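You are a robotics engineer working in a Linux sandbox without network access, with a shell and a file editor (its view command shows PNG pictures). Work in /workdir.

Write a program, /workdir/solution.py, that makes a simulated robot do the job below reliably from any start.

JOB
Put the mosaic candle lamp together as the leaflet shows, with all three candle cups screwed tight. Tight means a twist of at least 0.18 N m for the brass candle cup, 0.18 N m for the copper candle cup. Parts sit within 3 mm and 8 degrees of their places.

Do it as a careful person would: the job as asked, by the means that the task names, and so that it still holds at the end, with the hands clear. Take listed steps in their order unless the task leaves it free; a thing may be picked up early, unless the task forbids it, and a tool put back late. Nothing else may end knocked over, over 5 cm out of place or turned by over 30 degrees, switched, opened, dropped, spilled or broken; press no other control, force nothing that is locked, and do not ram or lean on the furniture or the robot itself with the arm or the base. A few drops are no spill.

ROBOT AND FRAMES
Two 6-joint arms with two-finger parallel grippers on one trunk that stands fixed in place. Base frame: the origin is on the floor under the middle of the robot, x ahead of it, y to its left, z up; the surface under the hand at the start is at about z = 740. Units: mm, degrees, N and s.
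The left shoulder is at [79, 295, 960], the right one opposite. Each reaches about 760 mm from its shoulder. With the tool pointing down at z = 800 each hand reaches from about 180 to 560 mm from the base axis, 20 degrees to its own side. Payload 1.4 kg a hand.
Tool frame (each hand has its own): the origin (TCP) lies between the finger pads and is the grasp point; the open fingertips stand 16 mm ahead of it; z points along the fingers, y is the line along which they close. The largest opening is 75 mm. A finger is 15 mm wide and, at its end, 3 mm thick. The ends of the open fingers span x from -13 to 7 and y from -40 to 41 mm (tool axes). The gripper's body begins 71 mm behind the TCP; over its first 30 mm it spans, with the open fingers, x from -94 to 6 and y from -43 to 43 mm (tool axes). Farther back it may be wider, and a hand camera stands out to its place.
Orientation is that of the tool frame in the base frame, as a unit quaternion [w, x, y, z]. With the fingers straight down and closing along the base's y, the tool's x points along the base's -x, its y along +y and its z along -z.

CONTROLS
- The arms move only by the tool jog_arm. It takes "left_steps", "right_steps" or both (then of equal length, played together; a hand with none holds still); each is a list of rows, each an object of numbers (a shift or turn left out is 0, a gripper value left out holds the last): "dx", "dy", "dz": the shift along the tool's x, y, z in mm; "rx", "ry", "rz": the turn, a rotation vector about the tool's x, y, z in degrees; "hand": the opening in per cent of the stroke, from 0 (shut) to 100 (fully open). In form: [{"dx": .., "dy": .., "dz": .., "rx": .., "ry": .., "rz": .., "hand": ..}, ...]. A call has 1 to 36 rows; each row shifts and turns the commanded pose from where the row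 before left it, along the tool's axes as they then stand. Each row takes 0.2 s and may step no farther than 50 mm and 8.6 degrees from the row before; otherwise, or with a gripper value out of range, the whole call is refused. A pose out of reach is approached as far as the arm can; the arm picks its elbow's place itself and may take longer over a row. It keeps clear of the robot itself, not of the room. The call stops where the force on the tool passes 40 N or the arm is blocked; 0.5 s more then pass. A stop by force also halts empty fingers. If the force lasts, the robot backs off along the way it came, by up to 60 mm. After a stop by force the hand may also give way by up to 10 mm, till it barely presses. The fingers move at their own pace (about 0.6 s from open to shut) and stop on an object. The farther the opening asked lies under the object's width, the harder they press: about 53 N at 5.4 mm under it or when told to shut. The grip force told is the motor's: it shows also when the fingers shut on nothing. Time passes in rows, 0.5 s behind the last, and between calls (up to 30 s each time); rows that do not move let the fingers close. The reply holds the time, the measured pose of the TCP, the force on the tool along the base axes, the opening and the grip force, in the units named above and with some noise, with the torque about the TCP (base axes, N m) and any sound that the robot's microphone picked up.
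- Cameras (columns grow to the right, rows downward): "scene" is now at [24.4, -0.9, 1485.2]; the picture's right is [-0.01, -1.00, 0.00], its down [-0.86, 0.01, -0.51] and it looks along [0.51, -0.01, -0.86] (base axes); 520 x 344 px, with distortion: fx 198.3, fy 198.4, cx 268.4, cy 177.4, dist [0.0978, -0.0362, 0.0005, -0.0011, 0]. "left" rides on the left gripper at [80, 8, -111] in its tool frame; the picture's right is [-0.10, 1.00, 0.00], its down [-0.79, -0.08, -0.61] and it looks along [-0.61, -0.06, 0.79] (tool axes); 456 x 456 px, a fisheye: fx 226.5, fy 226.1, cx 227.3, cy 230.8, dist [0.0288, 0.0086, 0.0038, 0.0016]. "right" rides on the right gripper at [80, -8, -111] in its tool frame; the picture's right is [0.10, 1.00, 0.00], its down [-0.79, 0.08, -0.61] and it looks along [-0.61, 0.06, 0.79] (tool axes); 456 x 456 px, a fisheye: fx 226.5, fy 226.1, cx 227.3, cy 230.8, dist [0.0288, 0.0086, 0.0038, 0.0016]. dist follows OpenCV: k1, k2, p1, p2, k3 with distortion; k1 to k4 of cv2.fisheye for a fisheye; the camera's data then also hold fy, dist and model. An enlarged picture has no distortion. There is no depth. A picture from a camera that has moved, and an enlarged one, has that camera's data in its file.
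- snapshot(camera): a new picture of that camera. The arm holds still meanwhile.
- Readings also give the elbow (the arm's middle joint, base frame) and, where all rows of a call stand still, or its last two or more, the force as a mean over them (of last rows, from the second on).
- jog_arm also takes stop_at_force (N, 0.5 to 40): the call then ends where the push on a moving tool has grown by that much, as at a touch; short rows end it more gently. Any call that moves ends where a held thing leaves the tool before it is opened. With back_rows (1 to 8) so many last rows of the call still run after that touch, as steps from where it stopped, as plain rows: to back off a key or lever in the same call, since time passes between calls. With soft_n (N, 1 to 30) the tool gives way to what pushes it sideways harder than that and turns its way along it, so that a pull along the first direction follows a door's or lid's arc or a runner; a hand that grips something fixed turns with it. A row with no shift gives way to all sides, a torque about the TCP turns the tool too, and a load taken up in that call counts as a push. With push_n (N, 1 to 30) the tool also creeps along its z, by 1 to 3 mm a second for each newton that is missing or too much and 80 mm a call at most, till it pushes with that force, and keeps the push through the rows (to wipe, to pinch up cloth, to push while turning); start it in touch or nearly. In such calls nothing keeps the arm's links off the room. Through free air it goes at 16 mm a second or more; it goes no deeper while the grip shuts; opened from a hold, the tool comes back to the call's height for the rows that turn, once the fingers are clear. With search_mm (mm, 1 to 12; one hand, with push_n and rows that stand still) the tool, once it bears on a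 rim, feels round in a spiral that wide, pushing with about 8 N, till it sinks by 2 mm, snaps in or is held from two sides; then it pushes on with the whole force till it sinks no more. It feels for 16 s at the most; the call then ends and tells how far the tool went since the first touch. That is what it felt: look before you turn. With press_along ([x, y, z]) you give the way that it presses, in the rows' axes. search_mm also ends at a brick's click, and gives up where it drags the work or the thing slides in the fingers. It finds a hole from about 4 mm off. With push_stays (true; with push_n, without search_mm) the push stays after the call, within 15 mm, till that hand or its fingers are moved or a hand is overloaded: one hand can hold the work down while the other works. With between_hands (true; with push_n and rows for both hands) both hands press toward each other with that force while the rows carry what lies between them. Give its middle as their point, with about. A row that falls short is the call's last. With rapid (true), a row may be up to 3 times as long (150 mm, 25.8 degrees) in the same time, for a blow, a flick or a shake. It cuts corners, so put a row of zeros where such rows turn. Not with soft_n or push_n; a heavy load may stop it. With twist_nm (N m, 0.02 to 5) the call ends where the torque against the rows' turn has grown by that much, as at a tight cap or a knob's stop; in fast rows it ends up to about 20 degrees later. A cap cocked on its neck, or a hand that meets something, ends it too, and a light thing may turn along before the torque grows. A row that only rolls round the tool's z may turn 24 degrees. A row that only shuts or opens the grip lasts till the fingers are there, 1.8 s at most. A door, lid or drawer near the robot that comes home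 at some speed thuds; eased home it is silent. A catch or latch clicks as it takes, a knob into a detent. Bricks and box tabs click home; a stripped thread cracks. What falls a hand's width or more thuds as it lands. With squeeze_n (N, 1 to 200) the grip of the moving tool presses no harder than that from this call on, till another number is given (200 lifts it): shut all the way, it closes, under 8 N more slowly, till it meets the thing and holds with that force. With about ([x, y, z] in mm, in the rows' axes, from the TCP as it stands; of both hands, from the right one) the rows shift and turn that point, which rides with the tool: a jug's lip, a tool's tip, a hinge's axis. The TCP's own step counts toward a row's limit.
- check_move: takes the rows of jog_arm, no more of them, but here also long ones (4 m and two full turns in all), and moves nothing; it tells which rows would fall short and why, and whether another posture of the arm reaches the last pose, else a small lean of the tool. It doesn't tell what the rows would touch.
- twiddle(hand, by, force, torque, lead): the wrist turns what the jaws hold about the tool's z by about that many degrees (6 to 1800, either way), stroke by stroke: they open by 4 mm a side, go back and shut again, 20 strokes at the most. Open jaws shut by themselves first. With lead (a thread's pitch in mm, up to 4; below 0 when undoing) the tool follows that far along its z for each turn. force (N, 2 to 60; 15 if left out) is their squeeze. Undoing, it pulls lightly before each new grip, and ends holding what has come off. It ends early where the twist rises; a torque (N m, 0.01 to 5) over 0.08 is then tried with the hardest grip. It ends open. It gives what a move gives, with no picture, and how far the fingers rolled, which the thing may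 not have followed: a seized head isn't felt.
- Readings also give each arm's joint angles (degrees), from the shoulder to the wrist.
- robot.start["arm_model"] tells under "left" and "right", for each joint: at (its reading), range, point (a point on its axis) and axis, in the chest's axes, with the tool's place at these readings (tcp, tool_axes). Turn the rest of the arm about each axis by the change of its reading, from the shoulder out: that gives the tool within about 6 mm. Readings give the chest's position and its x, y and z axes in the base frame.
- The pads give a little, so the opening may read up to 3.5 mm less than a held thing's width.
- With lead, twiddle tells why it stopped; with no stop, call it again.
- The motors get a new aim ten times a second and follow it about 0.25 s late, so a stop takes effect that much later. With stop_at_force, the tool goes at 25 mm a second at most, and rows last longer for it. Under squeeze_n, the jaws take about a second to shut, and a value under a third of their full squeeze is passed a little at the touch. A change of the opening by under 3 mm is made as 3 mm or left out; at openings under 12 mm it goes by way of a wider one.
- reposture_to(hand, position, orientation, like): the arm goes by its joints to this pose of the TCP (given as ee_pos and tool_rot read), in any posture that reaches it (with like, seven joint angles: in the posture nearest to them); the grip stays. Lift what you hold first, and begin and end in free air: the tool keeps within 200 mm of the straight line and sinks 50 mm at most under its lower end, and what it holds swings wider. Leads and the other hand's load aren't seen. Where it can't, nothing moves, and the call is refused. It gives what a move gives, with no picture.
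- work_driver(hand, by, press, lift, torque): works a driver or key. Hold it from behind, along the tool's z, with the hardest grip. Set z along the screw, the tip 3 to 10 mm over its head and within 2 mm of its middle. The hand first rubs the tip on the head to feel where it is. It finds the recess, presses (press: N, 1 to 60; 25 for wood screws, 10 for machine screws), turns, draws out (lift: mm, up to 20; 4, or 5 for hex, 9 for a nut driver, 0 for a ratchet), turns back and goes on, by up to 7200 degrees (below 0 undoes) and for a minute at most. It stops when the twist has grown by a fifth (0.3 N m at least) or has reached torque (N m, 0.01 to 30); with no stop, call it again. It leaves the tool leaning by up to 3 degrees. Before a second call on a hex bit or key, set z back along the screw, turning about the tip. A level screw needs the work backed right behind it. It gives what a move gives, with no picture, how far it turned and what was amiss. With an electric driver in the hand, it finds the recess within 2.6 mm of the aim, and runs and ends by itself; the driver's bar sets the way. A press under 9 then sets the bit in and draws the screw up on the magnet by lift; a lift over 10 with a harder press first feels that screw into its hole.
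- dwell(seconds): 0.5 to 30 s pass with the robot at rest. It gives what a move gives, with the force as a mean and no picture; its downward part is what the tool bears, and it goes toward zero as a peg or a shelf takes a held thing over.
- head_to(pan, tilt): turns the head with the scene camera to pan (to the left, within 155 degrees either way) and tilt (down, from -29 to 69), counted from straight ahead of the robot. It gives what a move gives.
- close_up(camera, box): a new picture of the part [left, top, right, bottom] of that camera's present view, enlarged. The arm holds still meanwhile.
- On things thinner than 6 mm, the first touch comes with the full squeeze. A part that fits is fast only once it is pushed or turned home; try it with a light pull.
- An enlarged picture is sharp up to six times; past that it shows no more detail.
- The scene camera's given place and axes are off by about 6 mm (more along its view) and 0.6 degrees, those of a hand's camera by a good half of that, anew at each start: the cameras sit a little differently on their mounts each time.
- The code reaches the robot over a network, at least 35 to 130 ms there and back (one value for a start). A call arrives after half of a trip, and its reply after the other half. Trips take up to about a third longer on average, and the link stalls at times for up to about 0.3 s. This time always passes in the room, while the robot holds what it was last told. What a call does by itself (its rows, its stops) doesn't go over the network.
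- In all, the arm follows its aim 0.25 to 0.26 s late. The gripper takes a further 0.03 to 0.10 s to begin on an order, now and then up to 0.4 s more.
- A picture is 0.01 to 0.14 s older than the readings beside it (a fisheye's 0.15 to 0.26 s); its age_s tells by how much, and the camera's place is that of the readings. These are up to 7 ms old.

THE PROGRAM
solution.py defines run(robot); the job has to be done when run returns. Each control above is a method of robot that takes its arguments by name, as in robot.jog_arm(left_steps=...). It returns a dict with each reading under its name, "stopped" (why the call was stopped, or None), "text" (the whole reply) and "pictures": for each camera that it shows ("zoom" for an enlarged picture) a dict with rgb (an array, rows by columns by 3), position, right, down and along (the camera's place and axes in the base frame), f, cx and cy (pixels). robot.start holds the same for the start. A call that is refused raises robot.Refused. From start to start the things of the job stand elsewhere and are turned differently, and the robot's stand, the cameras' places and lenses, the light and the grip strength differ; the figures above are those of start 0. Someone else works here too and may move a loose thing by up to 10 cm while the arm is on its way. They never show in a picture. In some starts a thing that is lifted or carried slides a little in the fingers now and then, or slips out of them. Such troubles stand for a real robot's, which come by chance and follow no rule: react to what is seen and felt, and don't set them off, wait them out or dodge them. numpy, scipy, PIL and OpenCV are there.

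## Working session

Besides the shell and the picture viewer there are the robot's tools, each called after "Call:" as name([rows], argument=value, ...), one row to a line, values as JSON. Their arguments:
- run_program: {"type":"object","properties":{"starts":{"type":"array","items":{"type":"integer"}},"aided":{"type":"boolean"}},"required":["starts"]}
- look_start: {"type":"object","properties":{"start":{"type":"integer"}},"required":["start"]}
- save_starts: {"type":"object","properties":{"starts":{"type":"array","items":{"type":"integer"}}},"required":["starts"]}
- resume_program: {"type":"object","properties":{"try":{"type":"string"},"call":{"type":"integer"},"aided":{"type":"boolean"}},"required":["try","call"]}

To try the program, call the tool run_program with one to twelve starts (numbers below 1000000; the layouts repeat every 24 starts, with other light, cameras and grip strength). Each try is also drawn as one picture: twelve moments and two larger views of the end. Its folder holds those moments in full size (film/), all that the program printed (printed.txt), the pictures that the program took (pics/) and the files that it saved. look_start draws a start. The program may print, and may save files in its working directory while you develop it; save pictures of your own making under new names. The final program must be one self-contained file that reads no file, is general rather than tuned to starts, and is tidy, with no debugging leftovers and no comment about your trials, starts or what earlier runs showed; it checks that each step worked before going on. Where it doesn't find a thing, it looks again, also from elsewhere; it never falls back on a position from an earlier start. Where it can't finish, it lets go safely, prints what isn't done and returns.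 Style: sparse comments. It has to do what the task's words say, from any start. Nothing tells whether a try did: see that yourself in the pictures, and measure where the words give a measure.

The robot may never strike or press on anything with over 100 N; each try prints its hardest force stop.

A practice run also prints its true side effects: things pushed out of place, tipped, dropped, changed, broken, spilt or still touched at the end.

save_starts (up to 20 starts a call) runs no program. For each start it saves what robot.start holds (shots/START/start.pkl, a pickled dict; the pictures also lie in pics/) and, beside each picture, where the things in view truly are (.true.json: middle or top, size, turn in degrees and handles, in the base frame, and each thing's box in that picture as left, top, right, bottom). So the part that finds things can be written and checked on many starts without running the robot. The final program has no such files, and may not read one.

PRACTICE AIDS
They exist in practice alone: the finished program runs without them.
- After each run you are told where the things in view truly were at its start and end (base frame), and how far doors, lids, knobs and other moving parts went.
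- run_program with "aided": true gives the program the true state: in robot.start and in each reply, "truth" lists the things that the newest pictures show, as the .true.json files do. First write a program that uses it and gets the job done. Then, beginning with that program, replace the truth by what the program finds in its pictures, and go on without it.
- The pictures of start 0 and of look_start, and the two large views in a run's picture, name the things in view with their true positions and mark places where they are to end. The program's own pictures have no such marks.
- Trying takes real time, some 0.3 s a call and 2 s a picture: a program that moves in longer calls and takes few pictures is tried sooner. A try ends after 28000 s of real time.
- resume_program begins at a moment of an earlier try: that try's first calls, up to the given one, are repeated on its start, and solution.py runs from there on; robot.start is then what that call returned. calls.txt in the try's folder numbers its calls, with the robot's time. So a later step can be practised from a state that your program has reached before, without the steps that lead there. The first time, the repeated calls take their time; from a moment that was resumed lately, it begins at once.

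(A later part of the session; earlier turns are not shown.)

```bash
cd /workdir; cat src/70_plan.py
```

```text
# ---------------------------------------------------------------- choosing grips and places

NEVER = 1e3
TRAIL = 150.0  # a towed bar swings about a point this far behind the hand
TURNS = spin(2, rad(np.arange(0, 360, 10.0)))
TURNS_LYING = rad([-110, -50, 0, 50, 110, 180])
# The leaflet's steps: part, colour, side of the lamp, height of its seat, height of what it has to pass over.
STEPS = [("bell", "brass", 0, 32, 173), ("ball", "painted", 0, 58, 173), ("bar", "brass", 0, 102, 173), ("column", "brass", 0, 114, 173),
         ("pan", "brass", 1, 114, 127), ("pan", "brass", -1, 114, 127), ("pan", "brass", 0, 159, 173),
         ("cup", "brass", 1, 118, 127), ("cup", "brass", -1, 118, 127), ("cup", "copper", 0, 163, 173),
         ("candle", "white", 1, 134, 152), ("candle", "white", -1, 134, 152), ("candle", "white", 0, 179, 197),
         ("shade", "blue", 1, 118, 182), ("shade", "blue", -1, 118, 182), ("shade", "red", 0, 163, 227)]
# Per kind: height on the part, the point along the finger that meets it, and the width there.
HOLDS = {
    "foot": [(60, 0, 8), (90, 0, 8), (104, 0, 8)],
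    "bell": [(5, 11, 43)],
    "ball": [(22, 0, 50), (24, 10, 50)],
    "bar": [(6, 11, 32)],
    "column": [(22, 0, 28), (40, 9, 28)],
    "pan": [(7, 11, 59.5)],
    "cup": [(22, 8, 27)],
    "candle": [(32, 9, 18), (35, 12, 18)],
    "shade": [(39, 0, 60), (76, 9, 45)],
}
# Tilts of the hand with which a part may go onto the lamp: least, best, most.
FITTING_TILT = {"bell": (-30, -22, -15), "ball": (-30, -20, -10), "bar": (-15, -5, 0), "column": (-10, 5, 30), "pan": (-15, 0, 35),
                "candle": (-15, 0, 42), "shade": (-10, 10, 60)}


class Grip:
    """A way of holding a part: T is the tool's pose in the part's frame."""

    def __init__(self, T, width, cost=0.0, fitting=NEVER, spare=14):
        self.T, self.width, self.cost, self.fitting = T, width, cost, fitting
        self.opening, self.key = min(width + spare, STROKE), T.round(1).tobytes()


class Move:
    """One carrying of a part: hold is the tool's pose on the part, place the tool's pose at the end,
    goal the part's."""

    def __init__(self, cost, arm, grip, hold, place, goal, final=False):
        self.cost, self.arm, self.grip, self.hold, self.place, self.goal, self.final = cost, arm, grip, hold, place, goal, final


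def pinch(height, tilt, depth, middle=1):
    return up(height) @ aimed(0, rad(tilt)) @ pose([-middle, 0, -depth])


def off_floor(T, floor=2):
    return up(max(0, floor - (apply(T, FINGER_SPHERES[:, :3])[:, 2] - FINGER_SPHERES[:, 3]).min())) @ T


def grips(kind):
    out = [Grip(pinch(27, 0, 0, 0), 28, 0, 0)] if kind == "cup" else []
    low, best, high = FITTING_TILT.get(kind, (0, 0, -1))
    for k, (height, depth, width) in enumerate(HOLDS[kind]):
        for tilt in {best, -30, -15, 0, 15, 30, 42, 48, 53, 57, 61, 66, 72}:
            fitting = abs(tilt - best) / 25 if k == 0 and low <= tilt <= high else NEVER
            out.append(Grip(off_floor(pinch(height, tilt, depth)), width, k + abs(tilt) / 100, fitting))
    return out


def lying_grips(kind):
    if kind in ("bar", "pan"):
        return []
    height, _, width = HOLDS[kind][0]
    depth, length = 12 if kind == "candle" else 8, HEIGHT[kind]
    out = [Grip(pinch(height, way * tilt, depth), width, abs(tilt - 90) / 200, spare=20)
           for tilt in (140, 125, 110, 90, 70, 55, 48, 44, 40) for way in (1, -1)]
    out += [Grip(pinch(length / 2 + way * (length / 2 - 8), tilt - way * 90, 11), width, 2, spare=26) for tilt in (46, 52, 55, 58) for way in (1, -1)]
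    if kind == "cup":
        ends = up(length / 2) @ spin(1, -np.pi / 2)
        out += [Grip(ends @ spin(2, turn) @ pinch(0, tilt, depth), length, 1.5) for tilt in (0, 25, 45, 54) for turn in rad([-90, 90])]
    return out


def towing_grips():
    """Grips on the bar's +x end: by the disc, or else by the stud."""
    end = pose([ARM_REACH, 0, 0])
    return [Grip(end @ spin(2, rad(turn + flip)) @ off_floor(pinch(6, tilt, 11)), 32, abs(turn) / 60)
            for turn in (-30, -15, 0, 15, 30) for flip in (0, 180) for tilt in (15, 30, 42, 50)] + [
        Grip(end @ turn @ off_floor(pinch(19, tilt, 11), 14), 8, 2) for turn in TURNS[::2] for tilt in (30, 42, 50, 56)]


def raking_grips():
    """Shut fingertips set into a pan. Rolling the hand lifts its camera off the table, so that it can reach farther."""
    return [Grip(pose([-5, 0, 0]) @ off_floor(aimed(0, rad(tilt)) @ spin(2, rad(roll)) @ up(-15), 4), 0, abs(roll) / 30, spare=0)
            for tilt, rolls in ((42, [0]), (50, [0]), (56, [-35, 35]), (61, [-50, 50]), (65, [-62, 62])) for roll in rolls]


def likenesses(kind, T):
    """Poses that a part at T may be taken to have, and what each costs."""
    if kind == "bar":
        return T @ TURNS[::18], np.zeros(2)
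    if abs(T[2, 2]) > .9:
        return T @ TURNS, np.abs(wrap(np.arange(0, 360, 10), 90)) / 30 * (kind == "foot")
    return T @ spin(2, heading(T[2, :2])) @ TURNS[::18], np.zeros(2)


def effort(arm, tools, opening, rows, lifts, care=1):
    """Cost of having the tool at each of these poses and at these heights above them."""
    cost, hand = np.full(len(tools), NEVER), hand_spheres(opening)
    poses = up(np.array(lifts, float))[:, None] @ tools
    ok = np.flatnonzero(joints(arm.side, poses)[1].min(0) > -12)
    ok = ok[over_table(carried(hand, tools[ok])) > 1] if len(ok) else ok
    if len(ok):
        q, room = arm.solve(poses[:, ok])
        room = room.min(0)
        ok, q, room = ok[room > 0], q[:, room > 0], room[room > 0]
    if len(ok):
        S = np.concatenate([carried(hand, poses[:, ok].reshape(-1, 4, 4)), forearm(arm.side, q.reshape(-1, 6))], 1)
        clear = clearance(S, np.vstack([rows, parked(-arm.side)]), 16).reshape(len(lifts), -1).min(0)
        cost[ok] = np.where(clear > 0, care * 25 / (np.minimum(room, 30) + 3) + 12 / (clear.clip(0) + 2), NEVER)
    return cost


def lifts_for(kind):
    return np.linspace(0, 140 if kind == "foot" else 100, 4)


def across(T):
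    """The foot's pose, counted so that its x is the one of its four directions that runs most nearly left."""
    return T @ spin(2, np.pi / 2 + wrap(heading(T[:3, 0]), np.pi / 2) - heading(T[:3, 0]))


def lamp_room(T):
    """The floor space that the finished lamp takes."""
    return np.array([(*T[:2, 3], heading(across(T)[:3, 0]), a, 0, r, TABLE, 1000) for a, r in ((0, 76), (ARM_REACH, 36))])


def lamp_blocks(T):
    return np.vstack([blocks("foot", T, 5)] + [blocks(kind, across(T) @ pose([side * ARM_REACH, 0, z]), 5) for kind, _, side, z, _ in STEPS])


def awkwardness(T):
    return ((T[0, 3] - 288) / 25) ** 2 + (T[1, 3] / 40) ** 2 + (deg(wrap(heading(T[:3, 0]), np.pi / 2)) / 22) ** 2


def hand_space(tools):
    """Blocks round a hand at these poses, to keep other things out of."""
    return np.array([(*apply(T, X)[:2], 0, 0, 0, r, TABLE, 1000) for T in tools for X, r in (([0, 0, 0], 35), ([-44, 0, -90], 65), ([86, 0, -120], 25))])


class Planner:
    """Knows what is where, and finds ways through it."""

    def __init__(self, rig):
        self.rig, self.things, self.leaflets, self.foot, self.site, self.rim = rig, [], [], None, None, None

    def loose(self):
        return [thing for thing in self.things if thing.carrier is None and not thing.fitted and thing is not self.foot]

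    def lamp(self):
        return [thing for thing in self.things if thing.fitted]

    def rows(self, skip=(), close=()):
        rows = [ROBOT_BODY] + [blocks("leaflet", T, 12) for T in self.leaflets]
        rows += [blocks(thing.kind, thing.T, 1 if thing in close else 5) for thing in self.things
                 if thing not in skip and not isinstance(thing.carrier, Arm)]
        return np.vstack(rows)

    def touched(self, S, things):
        return [thing for thing in things if clearance(S, blocks(thing.kind, thing.T, 5), 10).min() < 4]

    def inland(self, kind, poses):
        """How far within the table's edge a part would lie at these poses."""
        return -(apply(poses, SKIN[kind][:, :3])[..., :2] @ self.rim[:, :2].T + self.rim[:, 2]).max((-1, -2))

    def ways(self, thing):
        return grips(thing.kind) + ([] if thing.T[2, 2] > .9 and thing.carrier is None else lying_grips(thing.kind))

    def holds(self, kind, T, ways, rows, wanted=True, entry=None, askew=(0,)):
        """Per arm and grip, the cost of holding a part at T and the best tool pose for it."""
        rows = np.vstack([rows, blocks(kind, T, 1)])
        lifts = np.linspace(0, entry, 5) if entry else lifts_for(kind)
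        poses, extra = likenesses(kind, T)
        extra, turns = np.add.outer(np.abs(askew) / 4, extra).ravel(), spin(2, rad(askew))[:, None]
        costs, best = np.full((2, len(ways)), NEVER), np.zeros((2, len(ways), 4, 4))
        for a, g in np.argwhere(np.broadcast_to(wanted, costs.shape)):
            tools = poses @ ways[g].T
            pads = pose(apply(tools, [[0, 0, 9]])[:, 0])
            tools = (pads @ turns @ inv(pads) @ tools).reshape(-1, 4, 4)
            cost = effort(self.rig.arms[a], tools, ways[g].opening, rows, lifts, 2 if entry else 1) + extra
            costs[a, g], best[a, g] = cost.min(), tools[cost.argmin()]
        return costs, best

    def spots(self, thing, keep_out):
        """Free places for a part, well within reach and spread out."""
        turns = TURNS[:18:3] if thing.kind == "bar" else TURNS[:1]
        grid = np.stack(np.meshgrid(np.arange(240, 570, 20), np.arange(-460, 470, 20), TABLE), -1).reshape(-1, 3)
        poses = (pose(grid)[:, None] @ turns).reshape(-1, 4, 4)
        room = clearance(carried(SKIN[thing.kind], poses), np.vstack([self.rows([thing]), lamp_room(self.site), *keep_out]), 60)
        room[self.inland(thing.kind, poses) < 20] = 0
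        away = norm(np.abs(poses[:, :2, 3]) - [340, 230], axis=1)
        out = []
        for k in np.argsort(away / 5 - room):
            if room[k] > 14 and all(norm(poses[k, :2, 3] - T[:2, 3]) > 65 for T in out):
                out.append(poses[k])
        lying = [T @ spin(2, heading(shoulder(side) - T[:3, 3]) + turn) @ resting(thing.kind, pitch)
                 for pitch in PITCHES[thing.kind] if pitch % 180 and thing.T[2, 2] < .9
                 for side in SIDE.values() for T in [T for T in out if side * T[1, 3] > 0][:8 if side * thing.T[1, 3] > 0 else 2]
                 for turn in TURNS_LYING]
        return out[:26] + lying

    def carry(self, thing, target=None, entry=None, keep_out=()):
        """The next move that brings a part to the target on the lamp, maybe by way of the table.
        Without a target the part is only got out of the way."""
        kind, ways, rows, moves = thing.kind, self.ways(thing), self.rows([thing], self.lamp() if thing.raised else ()), []
        if thing.carrier is None:
            straight = self.holds(kind, thing.T, ways, rows)
            skew = self.holds(kind, thing.T, ways, rows, askew=(0, -10, 10, -20, 20)) if thing.lying else straight
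        else:
            ways.append(Grip(inv(thing.seat), thing.carrier.gap + 2))
            costs = np.full((2, len(ways)), NEVER)
            costs[self.rig.arms.index(thing.carrier), -1] = 0
            straight = skew = costs, np.broadcast_to(thing.carrier.tool, costs.shape + (4, 4))
        toll, last = np.array([(grip.cost + 4, grip.fitting) for grip in ways]).T

        def offer(costs, places, goal, final=False):
            here, picks = straight if goal[2, 2] > .9 else skew
            here = here + [[3 * thing.grips_tried[arm.name, grip.key] for grip in ways] for arm in self.rig.arms]
            a, g = np.unravel_index((here + costs).argmin(), costs.shape)
            moves.append(Move((here + costs)[a, g], self.rig.arms[a], ways[g], inv(thing.T) @ picks[a, g], places[a, g], goal, final))

        if target is None:
            rows = np.vstack([rows, lamp_blocks(self.site)])
        else:
            fits, places = self.holds(kind, target, ways, self.rows([thing], self.lamp()), last < NEVER, entry)
            last = last + fits
            offer(toll + last, places, target, True)
        spots = [] if skew[0].min() >= NEVER or moves and moves[0].cost < last.min() + 13 else self.spots(thing, keep_out)
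        if spots:
            wanted = ((skew[0] < NEVER) | (last < NEVER)).any(0) | (thing.T[2, 2] < .9)
            there, places = map(np.array, zip(*[self.holds(kind, T, ways, rows, wanted) for T in spots]))
            finish = (there + toll + last).min((1, 2)) + [NEVER * (T[2, 2] < .9) for T in spots]
            legs = (there[:, None] + there + toll).min((2, 3))
            for _ in range(2):
                finish = np.minimum(finish, (legs + finish).min(1))
            for k, T in enumerate(spots):
                offer(there[k] + toll + min(finish[k], 200 if thing.carrier else NEVER), places[k], T)
        best = min(moves, key=lambda move: move.cost, default=None)
        return best if best and best.cost < NEVER else None

    def crowding(self, thing):
        """The fewest neighbours that keep the hands from a part, and the space that has to be cleared."""
        others, ways = [other for other in self.loose() if other is not thing], self.ways(thing)
        costs, tools = self.holds(thing.kind, thing.T, ways, self.rows(self.loose()), askew=(0, -20, 20) if thing.lying else (0,))
        options = []
        for a, g in np.argwhere(costs < NEVER):
            found = self.touched(carried(hand_spheres(ways[g].opening), up(lifts_for(thing.kind)) @ tools[a, g]), others)
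            if found:
                options.append((costs[a, g] + 4 * len(found), found, hand_space([tools[a, g]])))
        return min(options, key=lambda option: option[0], default=(0, [], None))[1:]

    def trapped(self):
        """Parts that could not be reached any more once the lamp stands."""
        rows = np.vstack([self.rows(self.things), lamp_blocks(self.site)])
        return [thing for thing in self.loose() if norm((thing.T - self.site)[:2, 3]) < 240 and thing.kind != "bar"
                and self.holds(thing.kind, thing.T, self.ways(thing), rows)[0].min() > 6]

    def drag(self, thing, ways, paths, costs):
        """The best way to slide a part along one of the paths, the things in its way, and the space it needs."""
        kind, loose, lifts = thing.kind, [other for other in self.loose() if other is not thing], lifts_for(thing.kind)
        fixed, start = self.rows([thing, *loose]), paths[0][0]
        poses, extra = (start[None], 0) if kind == "bar" else likenesses(kind, start)
        rows = fixed if kind == "pan" else np.vstack([fixed, blocks(kind, start)])
        starts = []
        for arm, grip in itertools.product(self.rig.arms, ways):
            cost = effort(arm, poses @ grip.T, grip.opening, rows, lifts) + extra
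            cost += grip.cost + 3 * thing.grips_tried[arm.name, grip.key]
            starts += [(cost[k], arm, grip, inv(start) @ poses[k] @ grip.T) for k in np.argsort(cost)[:3] if cost[k] < NEVER]
        starts = sorted(starts, key=lambda each: each[0])[:14]
        spaces = [np.vstack([blocks(kind, T)[0] + [0, 0, 0, 0, 0, 9 * (kind == "bar"), 0, 0] for T in path]
                            + ([lamp_room(path[-1])] if kind == "foot" else [])) for path in paths]
        skins = [carried(SKIN[other.kind], other.T[None]) for other in loose]
        blockers = [{other for other, S in zip(loose, skins) if clearance(S, space, 30)[0] < 16} for space in spaces]
        best = (NEVER, None, [], None)
        for k in np.argsort([cost + 4 * len(found) for cost, found in zip(costs, blockers)]) if starts else ():
            if costs[k] + 4 * len(blockers[k]) + starts[0][0] + 2 > best[0]:
                break
            clear = clearance(carried(SKIN[kind], paths[k]), fixed)
            for cost, arm, grip, hold in starts if clear.min() >= min(5, clear[0]) else ():
                tools = paths[k] @ hold
                cost += costs[k] + effort(arm, tools[-1:], grip.opening, fixed, lifts)[0]
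                if cost < best[0] and effort(arm, tools[1:-1:2], grip.width, fixed, [0]).max() < NEVER:
                    S = carried(hand_spheres(grip.opening), np.vstack([tools, up(lifts) @ tools[0], up(lifts) @ tools[-1]]))
                    found = blockers[k] | set(self.touched(S, loose))
                    if cost + 4 * len(found) < best[0]:
                        move = Move(cost, arm, grip, inv(thing.T) @ tools[0], tools[1:], paths[k][-1] @ inv(start) @ thing.T)
                        best = (cost + 4 * len(found), move, [other for other in loose if other in found], np.vstack([spaces[k], hand_space(tools)]))
        return best

    def drag_foot(self, foot):
        """Plans to slide the foot to where both arms can work on the lamp from above."""
        T = foot.T
        goals = [pose([x, y, TABLE]) @ spin(2, heading(T[:3, 0]) + rad(turn))
                 for x in (270, 290, 310, 330) for y in range(-120, 121, 30) for turn in range(-45, 46, 15)]
        goals = sorted((goal for goal in goals if self.inland("foot", goal) > 4), key=awkwardness)[:140]
        paths = [between(T, goal, np.linspace(0, 1, 12)) for goal in goals]
        return self.drag(foot, grips("foot"), paths, [awkwardness(goal) for goal in goals])[1:]

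    def drag_bar(self, bar):
        """Plans to tow the bar by one end to where a hand can get at its middle."""
        ways, plans = grips("bar"), []
        holds = np.array([turn @ grip.T for grip in ways for turn in TURNS[::18]])
        tolls = np.repeat([5 * (grip.fitting >= NEVER) + grip.cost for grip in ways], 2)
        for start in bar.T @ TURNS[::18]:
            paths, costs = [], []
            for angle, length in itertools.product(rad(np.arange(-105, 106, 15)), range(60, 330, 40)):
                pulled = np.linspace(0, length, 12)
                turned = angle - 2 * np.arctan(np.tan(angle / 2) * np.exp(-pulled / TRAIL))
                path = start @ pose(np.outer(pulled, [np.cos(angle), np.sin(angle), 0]) + EX * ARM_REACH) @ spin(2, turned) @ pose(-EX * ARM_REACH)
                tools = up(np.array([[0], [100]])) @ path[-1] @ holds
                room = np.max([joints(arm.side, tools)[1].min(0) for arm in self.rig.arms], 0)
                cost = np.where(room > 8, 25 / room.clip(8, 30) + tolls, NEVER).min()
                if cost < NEVER and min(clearance(carried(SKIN["bar"], path[-1:]), lamp_room(self.site))[0], self.inland("bar", path[-1])) > 15:
                    paths.append(path)
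                    costs.append(cost + length / 100)
            plans += [self.drag(bar, towing_grips(), paths, costs)] if paths else []
        return min(plans, key=lambda plan: plan[0], default=(0, None, [], None))[1:]

    def drag_pan(self, pan):
        """Plans to rake a pan in to where a hand can close round it."""
        rows = np.vstack([self.rows(self.loose()), lamp_room(self.site)])
        goals = [pose(apply(spin(2, heading(shoulder(side) - pan.middle) + rad(turn)), EX * length)) @ pan.T
                 for side in SIDE.values() for turn in (-20, 0, 20) for length in (60, 100, 140)]
        costs = [self.holds("pan", T, grips("pan"), rows)[0].min() + norm(T - pan.T) / 100 + NEVER * (self.inland("pan", T) < 20) for T in goals]
        return self.drag(pan, raking_grips(), [between(pan.T, T, np.linspace(0, 1, 12)) for T in goals], costs)[1:]

    def route(self, arm, goal, opening):
        """Joint angles through which the arm gets to the goal, well over everything on the table."""
        rows = np.vstack([self.rows(), parked(-arm.side), (500, 0, 0, 900, 900, 0, TABLE, TABLE + (80 if self.things else 175))])
        spheres = hand_spheres(opening)
        if arm.load:
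            spheres = np.vstack([spheres, carried(SKIN[arm.load.kind], arm.load.seat)])

        def clear(a, b):
            q = np.linspace(a, b, int(deg(np.abs(b - a).max()) / 2.5) + 2)
            tools = true_tool(arm.side, q, arm.errors)
            return clearance(np.concatenate([carried(spheres, tools), forearm(arm.side, q)], 1), rows, 16).min()

        folds = [rad([0, -back, back * fold, 0, 0, 0]) for back in (5, 10, 17, 25, 35, 50) for fold in (0, .6, 1.2)]
        ends = []
        for q in (arm.q, goal):
            raised, room = arm.solve(pose([[out, 0, z] for z in (0, 30, 70) for out in (0, 40)][1:]) @ true_tool(arm.side, q, arm.errors))
            least = min(clear(q, q) - 1.5, 12)
            vias = [via for via in (*(q + folds), *raised[room > 0]) if (via > Q_LOW).all() and clear(q, via) >= least]
            ends.append([(0, q, least)] + [(norm(via - q), via, 12) for via in vias])
        pairs = sorted(itertools.product(*ends), key=lambda pair: pair[0][0] + pair[1][0])
        for floor in (6, 0):
            for (_, a, least_a), (_, b, least_b) in pairs:
                if clear(a, b) >= max(min(least_a, least_b), floor):
                    return [a, b, goal]
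        raise Trouble(f"no free way for the {arm.name} arm")
```

```bash
cd /workdir; cat src/10_base.py src/30_vision.py
```

```text
"""Assembles the mosaic candle lamp with two soft arms, guided by the cameras."""
import collections
import contextlib
import functools
import itertools

import cv2
import numpy as np
from scipy.spatial import ConvexHull
from scipy.spatial.transform import Rotation

TABLE = 740.0
SIDE = {"left": 1, "right": -1}
EX, EY, EZ = np.eye(3)
rad, deg, norm = np.radians, np.degrees, np.linalg.norm


class Trouble(Exception):
    """A step did not work; it may be tried again."""


MISHAPS = Trouble, ValueError, IndexError, cv2.error


# ---------------------------------------------------------------- poses (4 x 4)

def unit(v):
    return v / (norm(v, axis=-1, keepdims=True) + 1e-12)


def pose(p=(0, 0, 0), R=np.eye(3)):
    p, R = np.asarray(p, float), np.asarray(R, float)
    T = np.zeros(np.broadcast_shapes(p.shape[:-1], R.shape[:-2]) + (4, 4))
    T[..., :3, :3], T[..., :3, 3], T[..., 3, 3] = R, p, 1
    return T


def spin(axis, angle):
    """Turn about the x, y or z axis (0, 1, 2), in radians."""
    c, s = np.cos(angle), np.sin(angle)
    T = np.tile(np.eye(4), np.shape(angle) + (1, 1))
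    i, j = (axis + 1) % 3, (axis + 2) % 3
    T[..., i, i], T[..., i, j], T[..., j, i], T[..., j, j] = c, -s, s, c
    return T


def inv(T):
    R = np.swapaxes(T[..., :3, :3], -1, -2)
    return pose(-(R @ T[..., :3, 3:])[..., 0], R)


def apply(T, X):
    return np.asarray(X, float) @ np.swapaxes(T[..., :3, :3], -1, -2) + (T[..., None, :3, 3] if T.ndim > 2 else T[:3, 3])


def rotvec(T):
    return Rotation.from_matrix(T[..., :3, :3]).as_rotvec()


def nudge(x, pivot):
    """Motion that turns by x[3:] about the pivot and shifts by x[:3]."""
    R = Rotation.from_rotvec(x[3:]).as_matrix()
    return pose(pivot + x[:3] - R @ pivot, R)


def twist(T, pivot):
    return np.r_[apply(T, pivot) - pivot, rotvec(T)]


def between(A, B, t):
    t = np.asarray(t, float)[..., None]
    return pose(A[:3, 3] + t * (B - A)[:3, 3], A[:3, :3] @ Rotation.from_rotvec(t * rotvec(inv(A) @ B)).as_matrix())


def swing(a, b):
    """Shortest rotation vector from direction a to direction b."""
    return unit(np.cross(a, b)) * np.arccos(np.clip(a @ b, -1, 1))


def lean(T):
    return deg(np.arccos(np.clip(T[2, 2], -1, 1)))


def heading(v):
    return np.arctan2(v[..., 1], v[..., 0])


def wrap(a, period=2 * np.pi):
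    return (a + period / 2) % period - period / 2


def up(z):
    return pose(np.multiply.outer(z, EZ))


# ---------------------------------------------------------------- arm kinematics

Q_LOW, Q_HIGH = rad([-148, -88, 2, -88, 2, -118]), rad([173, 118, 175, 88, 178, 118])
UPPER_ARM, FOREARM, ELBOW_BEND = 264.0, np.hypot(245, 60), np.arctan2(60, 245)
TOOL = pose([166.3, 0, -44]) @ spin(1, np.pi / 2)
DOWN = spin(1, np.pi)


def shoulder(side):
    return np.array([60.0, 300 * side, 960])


def frames(side, q):
    """Frames of the six joints, then of the tool."""
    F = [pose(shoulder(side)) @ spin(2, -side * q[..., 0])]
    for offset, axis, angle in (([20, 0, 0], 1, q[..., 1]), ([0, 0, UPPER_ARM], 1, q[..., 2] - np.pi / 2),
                                ([245, 0, 60], 1, q[..., 3]), ([74, 0, 0], 2, side * (q[..., 4] - np.pi / 2)),
                                ([0, 0, 0], 0, -side * q[..., 5])):
        F.append(F[-1] @ pose(offset) @ spin(axis, angle))
    return F + [F[-1] @ TOOL]


def joints(side, T, error=None):
    """Joint angles for tool poses, and the room left to the nearest limit in degrees."""
    x, y, z = (T[..., :3, k] for k in range(3))
    w = T[..., :3, 3] - 44 * x - 166.3 * z - shoulder(side)
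    pan = heading(w)
    c, s = np.cos(pan), np.sin(pan)
    pitch = np.arctan2(-z[..., 2], z[..., 0] * c + z[..., 1] * s)
    yaw = np.arcsin(np.clip(z[..., 1] * c - z[..., 0] * s, -1, 1))
    out, high = np.hypot(w[..., 0], w[..., 1]) - 20 - 74 * np.cos(pitch), w[..., 2] + 74 * np.sin(pitch)
    cos = (out ** 2 + high ** 2 - UPPER_ARM ** 2 - FOREARM ** 2) / (2 * UPPER_ARM * FOREARM)
    bend = np.arccos(np.clip(cos, -1, 1))
    lift = np.arctan2(out, high) - np.arctan2(FOREARM * np.sin(bend), UPPER_ARM + FOREARM * np.cos(bend))
    top = np.stack([np.sin(pitch) * c, np.sin(pitch) * s, np.cos(pitch)], -1)
    roll = np.arctan2(-(y * top).sum(-1), -(x * top).sum(-1))
    elbow = bend + ELBOW_BEND
    q = np.stack([-side * pan, lift, elbow, pitch + np.pi / 2 - lift - elbow, np.pi / 2 + side * yaw, side * roll], -1)
    if error:
        q = q - error(q - error(q))
        bend = q[..., 2] - ELBOW_BEND
    room = deg(np.minimum(q - Q_LOW, Q_HIGH - q).min(-1))
    return q, np.minimum(room, np.minimum(deg(bend) - 10, 25 + 100 * (1 - cos)) - 1000 * np.maximum(cos - 1, 0))


def aimed(yaw, tilt):
    """Tool attitude: fingers down, then swung toward the heading yaw by tilt."""
    return spin(2, yaw) @ spin(1, -tilt) @ DOWN


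# ---------------------------------------------------------------- fitting shapes to pictures

COLOUR_AXES = np.array([[1, 0, -1], [-.65, 1.3, -.65], [.2, .2, .2]], np.float32).T
FINGER = np.array([(x, y, z) for x, z, thick in ((7, 16, 3), (-6, 16, 3), (7, -8, 7), (7, -70, 27), (-94, -70, 27), (-94, -58, 9))
                   for y in (0, thick)], float)
HOUSING = np.array([(x, y, z) for x, z in ((-94, -200), (-94, -58), (-30, -58), (7, -66), (7, -200)) for y in (-60, 60)], float)


def sample(image, U):
    U = U.astype(np.float32)
    return cv2.remap(image, U[..., 0], U[..., 1], cv2.INTER_LINEAR, borderMode=cv2.BORDER_REPLICATE)


def hull_planes(corners, margin):
    planes = ConvexHull(corners).equations
    return planes[:, :3], planes[:, 3] - margin


class View:
    """A picture with its camera; screens are convex bodies (the own gripper) that hide what lies behind."""

    def __init__(self, picture, frame=HERE, screens=()):
        self.picture, self.rgb, self.screens = picture, picture["rgb"], screens
        u, _, v = np.linalg.svd(np.c_[picture["right"], picture["down"], picture["along"]])
        self.T = frame @ pose(picture["position"], u @ v)
        self.f, self.middle = picture["f"], np.array([picture["cx"], picture["cy"]])
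        self.size = np.array(self.rgb.shape[1::-1])
        self.layers = {}

    @property
    def eye(self):
        return self.T[:3, 3]

    def layer(self, blur):
        if blur not in self.layers:
            self.layers[blur] = cv2.GaussianBlur(self.rgb.astype(np.float32), (0, 0), blur) @ COLOUR_AXES
        return self.layers[blur]

    def project(self, X):
        v = (X - self.eye) @ self.T[:3, :3]
        model, k = self.picture.get("model"), self.picture.get("dist")
        if model == "fisheye":
            a = np.arctan2(norm(v[..., :2], axis=-1), v[..., 2])[..., None]
            flat = unit(v[..., :2]) * a * np.polyval([*k[::-1], 1], a * a)
        else:
            flat = v[..., :2] / np.maximum(v[..., 2:], 1)
            if model == "radial":
                flat = flat * np.polyval([k[1], k[0], 1], np.minimum((flat ** 2).sum(-1, keepdims=True), 2.6))
        return flat * [self.f, self.picture.get("fy", self.f)] + self.middle

    def shows(self, X, border=4):
        U = self.project(X)
        seen = ((U > border) & (U < self.size - border)).all(-1)
        if self.picture.get("model") == "fisheye":
            seen &= norm(U - self.middle, axis=-1) < 215
        for normals, offsets in self.screens:
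            here, there = X @ normals.T + offsets, normals @ self.eye + offsets
            t = here / (here - there + 1e-12)
            enter = np.where(there < here, t, 0).max(1).clip(0)
            leave = np.where(there > here, t, 1).min(1).clip(max=1)
            seen &= enter >= leave
        return seen

    def probe(self, U, across, reach):
        """Distance to the likeliest edge along each normal, and how clear that edge is."""
        pace = max(1, round(reach / 8))
        k = np.arange(-np.ceil(reach / pace) - 2, np.ceil(reach / pace) + 3) * pace
        line = U[:, None] + across[:, None] * k[:, None]
        along = across[:, None, ::-1] * [1, -1] * pace
        colour = sum(sample(self.layer(.8 * pace), line + along * w) for w in (-1.5, 0, 1.5)) / 3
        light = colour[..., 2].mean(1, keepdims=True) / .6 + 25
        slope, k = norm(colour[:, 2:] - colour[:, :-2], axis=2) / light, k[1:-1]
        peak = (slope[:, 1:-1] >= slope[:, 2:]) & (slope[:, 1:-1] > slope[:, :-2])
        score = np.minimum(slope[:, 1:-1], .3) * peak * np.exp(-1.4 * (k[1:-1] / reach) ** 2)
        i, j = np.arange(len(U)), score.argmax(1) + 1
        a, b, c = slope[i, j - 1], slope[i, j], slope[i, j + 1]
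        offset = k[j] + pace * np.clip(.5 * (a - c) / np.minimum(a - 2 * b + c, -1e-9), -.5, .5)
        return offset, np.clip((b - .02) / .07, 0, 1) * (score.max(1) > 0)

    def slide(self, U, across, reach):
        """Shift of the whole outline, in pixels, that lays it best on the picture's edges."""
        pace = max(1, round(reach / 24))
        F = self.layer(.9 * pace)
        F = F / (cv2.blur(F[..., 2], (6 * pace + 1,) * 2)[..., None] / .6 + 25) * pace / 4
        pick = np.linspace(0, len(U) - 1, min(len(U), 200)).astype(int)
        k = np.arange(-(reach // pace), reach // pace + 1) * pace
        shifts = np.stack(np.meshgrid(k, k), -1).reshape(-1, 2)
        gx, gy = (sample(cv2.Sobel(F, -1, *d), U[pick, None] + shifts) for d in ((1, 0), (0, 1)))
        mx, my = across[pick, 0, None, None], across[pick, 1, None, None]
        score = np.clip(norm(gx * mx + gy * my, axis=2) - norm(gx * my - gy * mx, axis=2), 0, .15).mean(0)
        return shifts[(score * (1 - .15 * (norm(shifts, axis=1) / max(reach, 1)) ** 2)).argmax()]


def solids(kind, T):
    return [(shape, T @ offset) for shape, offset in SHAPES[kind]]


def outline(view, bodies, others=(), border=4):
    """Edge points and tangents of the bodies that the view should show."""
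    out = [np.zeros((0, 6))]
    for shape, T in bodies:
        eye = apply(inv(T), view.eye)
        middle = (shape.low + shape.high) / 2
        span = norm(shape.high - shape.low) / 2 * view.f / max(norm(eye - middle), 30)
        if (np.abs(view.project(apply(T, middle)) - view.size / 2) < view.size / 2 + 2 * span - min(border, 0)).all():
            E = shape.edges(eye, max(.7, 4.5 * norm(eye - middle) / view.f))
            out.append(np.c_[apply(T, E[:, :3]), E[:, 3:] @ T[:3, :3].T])
    E = np.vstack(out)
    E = E[view.shows(E[:, :3], border)]
    for shape, T in [*bodies, *others]:
        back = inv(T)
        E = E[~hides(shape, apply(back, E[:, :3]), apply(back, view.eye))]
    return E


def imaged(view, E):
    U = view.project(E[:, :3])
    return U, unit((view.project(E[:, :3] + .1 * E[:, 3:]) - U)[:, ::-1] * [1, -1])


class Fit:
    """Rigid motion M that lays the bodies on the pictures' edges. The prior is the covariance of
    that motion about the pivot; search is how far off, in mm, the bodies may appear."""

    def __init__(self, views, bodies, pivot, prior, search=0, fixed=(), moving=(), start=HERE):
        self.M, self.pivot, self.match, self.count = start, np.asarray(pivot, float), 0.0, 0
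        self.views, self.bodies, self.fixed, self.moving = views, bodies, fixed, moving
        self.prior = np.linalg.inv(prior if np.ndim(prior) == 2 else np.diag(np.square(prior, dtype=float)))
        self.info = np.zeros((6, 6))
        if search:
            self.jump(views[0], search)
        for stage in ((9, 6), (5, 4), (3, 3)):
            edges = [self.edges(view) for view in views]
            self.count = sum(map(len, edges))
            if self.count < 12:
                return
            for reach in stage:
                self.step(edges, reach)

    def edges(self, view, border=4):
        moved = [[(shape, self.M @ T) for shape, T in group] for group in (self.bodies, self.moving)]
        E, back = outline(view, moved[0], [*moved[1], *self.fixed], border), inv(self.M)
        return np.c_[apply(back, E[:, :3]), E[:, 3:] @ back[:3, :3].T]

    def moved(self, E):
        return np.c_[apply(self.M, E[:, :3]), E[:, 3:] @ self.M[:3, :3].T]

    def jump(self, view, search):
        E = self.moved(self.edges(view, -20))
        if len(E) >= 12:
            scale = np.mean((E[:, :3] - view.eye) @ view.T[:3, 2]) / view.f
            self.M = pose(view.T[:3, :2] @ view.slide(*imaged(view, E), search / scale) * scale) @ self.M

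    def step(self, edges, reach):
        centre, rows = apply(self.M, self.pivot), []
        for view, E in zip(self.views, edges):
            if len(E):
                E = self.moved(E)
                U, across = imaged(view, E)
                J = np.stack([((view.project(E[:, :3] + .01 * a) - U) * across).sum(1) * 100 for a in np.eye(3)], 1)
                rows.append(np.c_[J, np.cross(E[:, :3] - centre, J), np.c_[view.probe(U, across, reach)]])
        rows = np.vstack(rows)
        J, offset, clear = rows[:, :6], rows[:, 6], rows[:, 7]
        x, done = np.zeros(6), twist(self.M, self.pivot)
        for width in (1, .6, .4, .4, .4):
            w = clear / (1 + ((offset - J @ x) / (reach * width)) ** 2) ** 2 * (1.5 / reach) ** 2
            self.info = J.T @ (J * w[:, None])
            x = np.linalg.solve(self.info + self.prior, J.T @ (w * offset) - self.prior @ done)
        self.M = nudge(x, centre) @ self.M
        self.match = float((clear * (np.abs(offset - J @ x) < 1.3)).mean())

    @property
    def cov(self):
        return np.linalg.inv(self.info + self.prior)


def rod_scores(view, base, turns):
    """How well each turn of the rod accounts for the upright edges of its square and its round part."""
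    toward, across = heading(view.eye - base), np.arange(-9, 9, .1)
    frame, edges = pose(base) @ spin(2, toward), []
    for z in (84, 120):
        X = np.stack(np.broadcast_arrays(0, across[:, None], np.linspace(z, z + 24, 40)), -1)
        strip = sample(view.layer(1.2), view.project(apply(frame, X))).mean(1)
        slope = norm(np.gradient(strip, axis=0), axis=1) / (strip[:, 2].mean() + 10)
        edges.append(slope / (slope + .02))
    corners = wrap(turns - toward + np.pi / 4, np.pi / 2)[:, None] + rad([-90, 0, 90])
    places = np.sin(corners) / (1 / np.hypot(4, 4) - np.cos(corners) / norm((view.eye - base)[:2]))
    weights = np.ones_like(places)
    weights[:, 1] = (np.diff(places).min(1) / .7).clip(0, 1)
    return np.max([(weights * np.interp(places + shift, across, edges[0])).sum(1) + np.interp([shift - 3.9, shift + 3.9], across, edges[1]).sum()
                   for shift in np.arange(-1.5, 1.55, .1)], 0)


def gripper_screens(tool, gap):
    fingers = [(FINGER + [0, gap / 2, 0]) * [1, s, 1] for s in (1, -1)]
    return [hull_planes(apply(tool, corners), 1.2) for corners in (*fingers, HOUSING)]
```

```bash
cd /workdir; cat src/50_robot.py src/65_space.py src/40_belief.py
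```

```text
# ---------------------------------------------------------------- arms and cameras

STROKE = 75.0


class Rig:
    """The link to the robot, with its newest readings."""

    def __init__(self, robot):
        self.robot, self.reply, self.belief = robot, robot.start, Belief()
        self.arms = [Arm(self, name) for name in SIDE]
        self.head = Head(self)

    def call(self, name, **arguments):
        try:
            reply = getattr(self.robot, name)(**arguments)
        except self.robot.Refused as refusal:
            raise Trouble(f"{name} refused: {refusal}") from None
        if "left_ee_pos" in reply:
            self.reply = reply
            for arm in self.arms:
                arm.read = arm.bias @ arm.reported
        return reply


class Camera:
    """Takes pictures and places them where the camera is believed to be."""

    def view(self, picture):
        view = View(picture, screens=self.screens())
        view.slot, view.model = self.slot, self.model()
        view.T = view.model(self.rig.belief.x[self.slot])
        return view

    def blind_view(self):
        return self.view(self.sample)

    def snapshot(self, box=None):
        if box is None:
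            picture = self.rig.call("snapshot", camera=self.name)["pictures"][self.name]
        else:
            picture = self.rig.call("close_up", camera=self.name, box=[int(b) for b in box])["pictures"]["zoom"]
        self.read = View(picture).T @ inv(self.mount)
        return self.view(picture)

    def close_up(self, points):
        wide = self.blind_view()
        U = wide.project(points)
        half = np.clip(((U.max(0) - U.min(0)) / wide.size).max() / 2, 1 / 12, .36) * wide.size
        middle = np.clip((U.max(0) + U.min(0)) / 2, half + 1, wide.size - half - 1)
        return self.snapshot(np.r_[middle - half, middle + half])


class Head(Camera):
    def __init__(self, rig):
        self.rig, self.name, self.sample = rig, "scene", rig.reply["pictures"]["scene"]
        self.read, self.mount, self.slot = View(self.sample).T, HERE, rig.belief.add(np.zeros(6), SCENE_DOUBT)

    def model(self):
        read = self.read
        return lambda x: read @ nudge(x, np.zeros(3))

    def screens(self):
        return []

    def turn(self, pan, tilt):
        self.rig.call("head_to", pan=pan, tilt=tilt)
        self.rig.call("dwell", seconds=.5)
        return self.snapshot()


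class Arm(Camera):
    def __init__(self, rig, name):
        self.rig, self.name, self.side, self.sample = rig, name, SIDE[name], rig.reply["pictures"][name]
        belief, camera = rig.belief, View(self.sample).T
        self.mount = pose(LENS * [1, self.side, 1], (inv(self.reported) @ camera)[:3, :3])
        self.read = self.aim = camera @ inv(self.mount)
        self.bias, self.load, self.way_out = pose((self.read - self.reported)[:3, 3]), None, (0, STROKE)
        self.slot = belief.add(ARM_GUESS, ARM_DOUBT)
        # The readings are truest in the middle of the arm's own side of the table.
        middle = pose([430, 300 * self.side, 800]) @ DOWN
        q = joints(self.side, middle)[0]
        H = belief.slopes(self.slot, lambda x: true_tool(self.side, q, x), middle[:3, 3])[:3]
        belief.learn(H, H @ belief.P @ H.T + 9 * np.eye(3), (middle - true_tool(self.side, q, self.errors))[:3, 3], 0)

    def reading(self, key):
        return self.rig.reply[f"{self.name}_{key}"]

    @property
    def reported(self):
        return pose(self.reading("ee_pos"), Rotation.from_quat(np.roll(self.reading("tool_rot"), -1)).as_matrix())

    @property
    def q(self):
        return joints(self.side, self.read)[0]

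    @property
    def gap(self):
        return self.reading("finger_gap")

    @property
    def push(self):
        return self.reading("wrist_force")[2]

    @property
    def errors(self):
        return self.rig.belief.x[self.slot]

    @property
    def tool(self):
        return true_tool(self.side, self.q, self.errors)

    def model(self):
        q = self.q
        return lambda x: true_tool(self.side, q, x) @ nudge(x[14:], self.mount[:3, 3]) @ self.mount

    def screens(self):
        return gripper_screens(self.tool, self.gap)

    def solve(self, T):
        """Joint readings at which the tool truly stands at T, and the room left to the limits."""
        x = self.errors
        q, room = joints(self.side, inv(nudge(x[8:14], shoulder(self.side))) @ T, lambda q: droop(self.side, q, x))
        return q, room

    def reading_at(self, T):
        return frames(self.side, self.solve(T)[0])[6]

    def play(self, path, opening=None, rest=1, **options):
        """Commands these poses (as read) row by row; tells why it stopped early, if it did."""
        path = np.array([self.aim, *path])
        steps = inv(path[:-1]) @ path[1:]
        rows = [dict(zip(("dx", "dy", "dz", "rx", "ry", "rz"), map(float, [*s[:3, 3], *deg(rotvec(s))]))) for s in steps]
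        rows += [{"dz": 0.0} for _ in range(rest)]
        if opening is not None:
            rows[0]["hand"] = float(np.clip(opening / STROKE, 0, 1) * 100)
        for first in range(0, len(rows), 36):
            stopped = self.rig.call("jog_arm", **{self.name + "_steps": rows[first:first + 36]}, **options)["stopped"]
            if stopped:
                break
        self.aim = self.read if stopped or "push_n" in options else path[-1]
        return stopped

    def shift(self, start, end, pace=25, **options):
        """Moves the command along a straight line by as much as takes the tool from start to end."""
        count = int(max(norm((end - start)[:3, 3]) / pace, deg(norm(rotvec(inv(start) @ end))) / 7)) + 1
        path = self.reading_at(between(start, end, np.arange(count + 1) / count))
        return self.play(path[1:] @ inv(path[0]) @ self.aim, **options)

    def line(self, T, **options):
        return self.shift(self.tool, T, **options)

    def miss(self, T):
        d = inv(T) @ self.tool
        return norm(d[:3, 3]) + deg(norm(rotvec(d)))

    def settle(self, T, within=1.0, tries=5):
        for _ in range(tries):
            if self.miss(T) < within:
                break
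            self.line(T)

    def lower(self, goal, step=3, steer=1.0):
        """Sinks to the goal, or till something bears the hand; tells how far above the goal it stays."""
        strain, sent = 0, 0
        while True:
            T = self.tool
            height = (T - goal)[2, 3]
            if height < .7:
                return height
            drop = np.clip(height, 2, step if steer == 1 else np.clip(height / 4 - 2, step, 9))
            stopped = self.shift(T, up(-drop) @ between(T, up(height) @ goal, steer), rest=2)
            sent += drop
            strain = max(0, strain + drop - 1.3 * (T - self.tool)[2, 3]) * (sent > 6)
            if stopped or strain > np.interp(self.push, [2, 3, 8, 9, 14], [9, 3, 3, .5, -.1]):
                self.shift(T, up(0 if stopped else max(strain, self.push / 3)) @ T)
                return (self.tool - goal)[2, 3]

    def roll(self, T, by, sink=0, **options):
        """Turns the tool from T about its own z, by degrees."""
        share = np.linspace(0, 1, int(abs(by) / 8.3) + 2)
        q = self.solve(up(-sink * np.sqrt(share)) @ T @ spin(2, rad(by) * share))[0]
        return self.play(frames(self.side, q[1:] - q[0] + joints(self.side, self.aim)[0])[6], **options)

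    def sweep(self, stations, **options):
        """Moves through these joint angles."""
        path, q = [], self.q
        for goal in stations:
            count = 1
            while True:
                poses = frames(self.side, np.linspace(q, goal, count + 1))[6]
                steps = inv(poses[:-1]) @ poses[1:]
                if norm(steps[:, :3, 3], axis=1).max() < 36 and deg(norm(rotvec(steps), axis=1)).max() < 7.5:
                    break
                count += 1
            path, q = [*path, *poses[1:]], goal
        lag = between(inv(self.read) @ self.aim, HERE, np.minimum(np.arange(1, len(path) + 1) / 6, 1))
        stopped = self.play(np.array(path) @ lag, rest=3, **options)
        self.aim = between(self.aim, self.read, .3)
        return stopped

    def fingers(self, opening, **options):
        self.play([], opening, **options)


# ---------------------------------------------------------------- free space

# Upright blocks with rounded corners: x, half length, half width, corner radius, bottom, top.
BLOCKS = {
    "foot": [(0, 0, 0, 72, 0, 12), (0, 0, 0, 66, 12, 17), (0, 0, 0, 50, 17, 25), (0, 0, 0, 22, 25, 32), (0, 4, 4, 0, 32, 114), (0, 0, 0, 4, 114, 173)],
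    "bell": [(0, 0, 0, 21.8, 0, 15), (0, 0, 0, 16, 15, 26)],
    "ball": [(0, 0, 0, 25, 0, 38), (0, 0, 0, 19, 38, 44)],
    "bar": [(0, 95, 7.5, 0, 0, 12), (0, 15, 16, 0, 0, 12), *[(x, 0, 0, r, 0, top) for x in (-95, 95) for r, top in ((16, 12), (4, 25))]],
    "column": [(0, 0, 0, 14, 0, 45)],
    "pan": [(0, 0, 0, 30, 0, 12)],
    "cup": [(0, 0, 0, 14, 0, 34)],
    "candle": [(0, 0, 0, 9.2, 0, 45)],
    "shade": [(0, 0, 0, 30, 0, 62), (0, 0, 0, 26, 62, 80)],
    "leaflet": [(97 + z * .29, 97 - z * .29, 210, 0, z, z + 33) for z in range(0, 260, 33)],
}
# The robot's platform, shoulders and mast: x, y, heading, half length, half width, corner radius, bottom, top.
ROBOT_BODY = np.array([(30, 0, 0, 130, 432, 10, 830, 872), (60, 300, 0, 0, 0, 80, 840, 1030), (60, -300, 0, 0, 0, 80, 840, 1030),
                       (-60, 0, 0, 0, 0, 70, 840, 1500)], float)


def parking(side):
    return pose([230, 480 * side, 1050]) @ aimed(rad(45 * side), rad(20))


def parked(side):
    return 170, 420 * side, 0, 0, 0, 130, 1020, 1400


def blocks(kind, T, pad=0):
    if T[2, 2] > .9:
        rows = [(*apply(T, [x, 0, 0])[:2], heading(T[:3, 0]), a, b, r, T[2, 3] + z0, T[2, 3] + z1) for x, a, b, r, z0, z1 in BLOCKS[kind]]
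    else:
        low, high = EXTENT[kind]
        middle, half = apply(T, (low + high) / 2), (high - low) / 2
        turn = heading(T[:3, 2 if abs(T[2, 2]) < .7 and kind != "bar" else 0])
        a, b, c = np.abs(spin(2, -turn)[:3, :3] @ T[:3, :3]) @ half
        rows = [(*middle[:2], turn, a, b, 0, middle[2] - c, middle[2] + c)]
    return np.array(rows, float) + [0, 0, 0, 0, 0, pad, -pad, pad]


def skin(kind):
    """Points on a part's outside, as spheres (x, y, z, radius)."""
    out = []
    for x, a, b, r, z0, z1 in BLOCKS[kind]:
        if r:
            turn = np.linspace(0, 2 * np.pi, int(r * .45) + 4, endpoint=False)
            ring = np.c_[x + r * np.cos(turn), r * np.sin(turn)]
        else:
            ring = [(x + u, v) for u in np.linspace(-a, a, int(a / 7) + 2) for v in (-b, b)]
        out += [(*p, z, 0) for p in ring for z in np.linspace(z0, z1, int((z1 - z0) / 25) + 2)]
    return np.array(out, float)


def finger_spheres():
    out = []
    for z in (14.5, 9, 2, -6, -16, -28, -42, -54, -64):
        back = np.interp(-z, [-16, 0, 42, 60], [-6, -14, -50, -94])
        r = np.interp(-z, [-16, 8, 70], [3, 7, 27]) / 2
        for x in np.linspace(7 - min(r, 6), back + min(r, 6), int((7 - back) / (9 - z / 6)) + 2):
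            out += [(x, y, z, min(r, 6)) for y in {min(r, 6), 2 * r - min(r, 6)}]
    return np.array(out)


SKIN = {kind: skin(kind) for kind in BLOCKS}
FINGER_SPHERES = finger_spheres()
PALM_SPHERES = np.array(
    [(x, y, -78, 8) for x in np.linspace(-88, 0, 7) for y in np.linspace(-38, 38, 6)]
    + [(x, y, -64, 6) for x in np.linspace(-88, -30, 7) for y in np.linspace(-36, 36, 9)]
    + [(x, y, -92, 12) for x in (-84, -44, -4) for y in (-33, 0, 33)]
    + [(-44, 0, -118, 34), (-44, 0, -180, 72), (86, -6, -120, 14.5), (86, 6, -120, 14.5)]
    + [(x, 0, -128, 8) for x in range(-5, 80, 12)], float)


def hand_spheres(opening):
    finger = FINGER_SPHERES + [0, opening / 2, 0, 0]
    return np.vstack([finger, finger * [1, -1, 1, 1], PALM_SPHERES])


def carried(spheres, T):
    X = apply(T, spheres[:, :3])
    return np.concatenate([X, np.broadcast_to(spheres[:, 3:], X.shape[:-1] + (1,))], -1)


def forearm(side, q):
    elbow, wrist = (F[:, None, :3, 3] for F in frames(side, q)[2:4])
    X = elbow + (wrist - elbow) * np.linspace(0, 1, 5)[:, None]
    return np.concatenate([X, X[..., :1] * 0 + 55], -1)


def gaps(S, rows, far=40):
    """Least distance from each set of spheres to each block, up to far."""
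    out, shape = np.full((len(S), len(rows)), float(far)), S.shape[:2]
    x, y, z, size = np.ascontiguousarray(S.reshape(-1, 4).T, np.float32)
    low, owner = z - size, np.repeat(np.arange(shape[0]), shape[1])
    for k, (cx, cy, turn, a, b, r, z0, z1) in enumerate(rows):
        i = np.flatnonzero(low < z1 + far)
        i = i[np.maximum(np.abs(x[i] - cx), np.abs(y[i] - cy)) - size[i] < a + b + r + far]
        if len(i):
            dx, dy, c, s = x[i] - cx, y[i] - cy, np.cos(turn), np.sin(turn)
            u, v = np.abs(dx * c + dy * s) - a, np.abs(dy * c - dx * s) - b
            flat = np.hypot(u.clip(0), v.clip(0)) + np.maximum(u, v).clip(max=0) - r
            high = np.maximum(z0 - z[i], z[i] - z1)
            np.minimum.at(out[:, k], owner[i], np.hypot(flat.clip(0), high.clip(0)) + np.maximum(flat, high).clip(max=0) - size[i])
    return out


def clearance(S, rows, far=40):
    return gaps(S, rows, far).min(1, initial=far)


def over_table(S):
    return (S[..., 2] - S[..., 3]).min(-1) - TABLE


# ---------------------------------------------------------------- what is known of arms, cameras and things

# Per arm: joint offsets, sag of the two wrist joints, the arm's mount, the hand camera's mount.
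ARM_GUESS = np.r_[np.zeros(6), rad([.45, .5]), 0, 0, 0, 0, rad(-1), 0, np.zeros(6)]
ARM_DOUBT = np.r_[rad([.7, 1, 1.3, 2.5, 2, 2, .3, .3]), 15, 10, 6, rad([.4, .4, .5]), 2.5, 2.5, 3.5, rad([.3, .3, .3])]
SCENE_DOUBT = np.r_[5, 5, 9, rad([.5, .5, .5])]
LENS = np.array([80.4, 7.9, -110.9])


def droop(side, q, x):
    """True less read joint angles."""
    F = frames(side, q)
    weight = apply(F[6], [[-35, 0, -115]])[..., 0, :]
    load = [np.cross(weight - F[j][..., :3, 3], -EZ)[..., None, :] @ axis[..., None] / 100
            for j, axis in ((3, F[3][..., :3, 1]), (4, side * F[4][..., :3, 2]))]
    return x[:6] + (load[0] * x[6] * np.eye(6)[3] + load[1] * x[7] * np.eye(6)[4])[..., 0, :]


def true_tool(side, q, x):
    return nudge(x[8:14], shoulder(side)) @ frames(side, q + droop(side, q, x))[6]


class Belief:
    """Kalman filter over the errors of arms and cameras and the places (x, y, turn) of things."""

    def __init__(self):
        self.x, self.P = np.zeros(0), np.zeros((0, 0))

    def add(self, guess, doubt):
        first = len(self.x)
        self.x, self.P = np.r_[self.x, guess], np.pad(self.P, (0, len(guess)))
        slot = np.arange(first, len(self.x))
        self.reset(slot, guess, doubt)
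        return slot

    def reset(self, slot, guess, doubt):
        self.x[slot], self.P[slot], self.P[:, slot] = guess, 0, 0
        self.P[slot, slot] = np.square(doubt)

    def slopes(self, slot, model, pivot):
        """How the twist of a modelled pose about the pivot depends on the state."""
        H, x = np.zeros((6, len(self.x))), self.x[slot]
        back = inv(model(x))
        H[:, slot] = np.transpose([twist(model(x + d) @ back, pivot) for d in np.eye(len(x)) * 1e-5]) * 1e5
        return H

    def learn(self, H, spread, found, left):
        """Takes in a twist that was expected within spread and is now known within left."""
        gain = self.P @ H.T @ np.linalg.inv(spread)
        self.x = self.x + gain @ found
        self.P = self.P - gain @ (spread - left) @ gain.T
        self.P = (self.P + self.P.T) / 2
```

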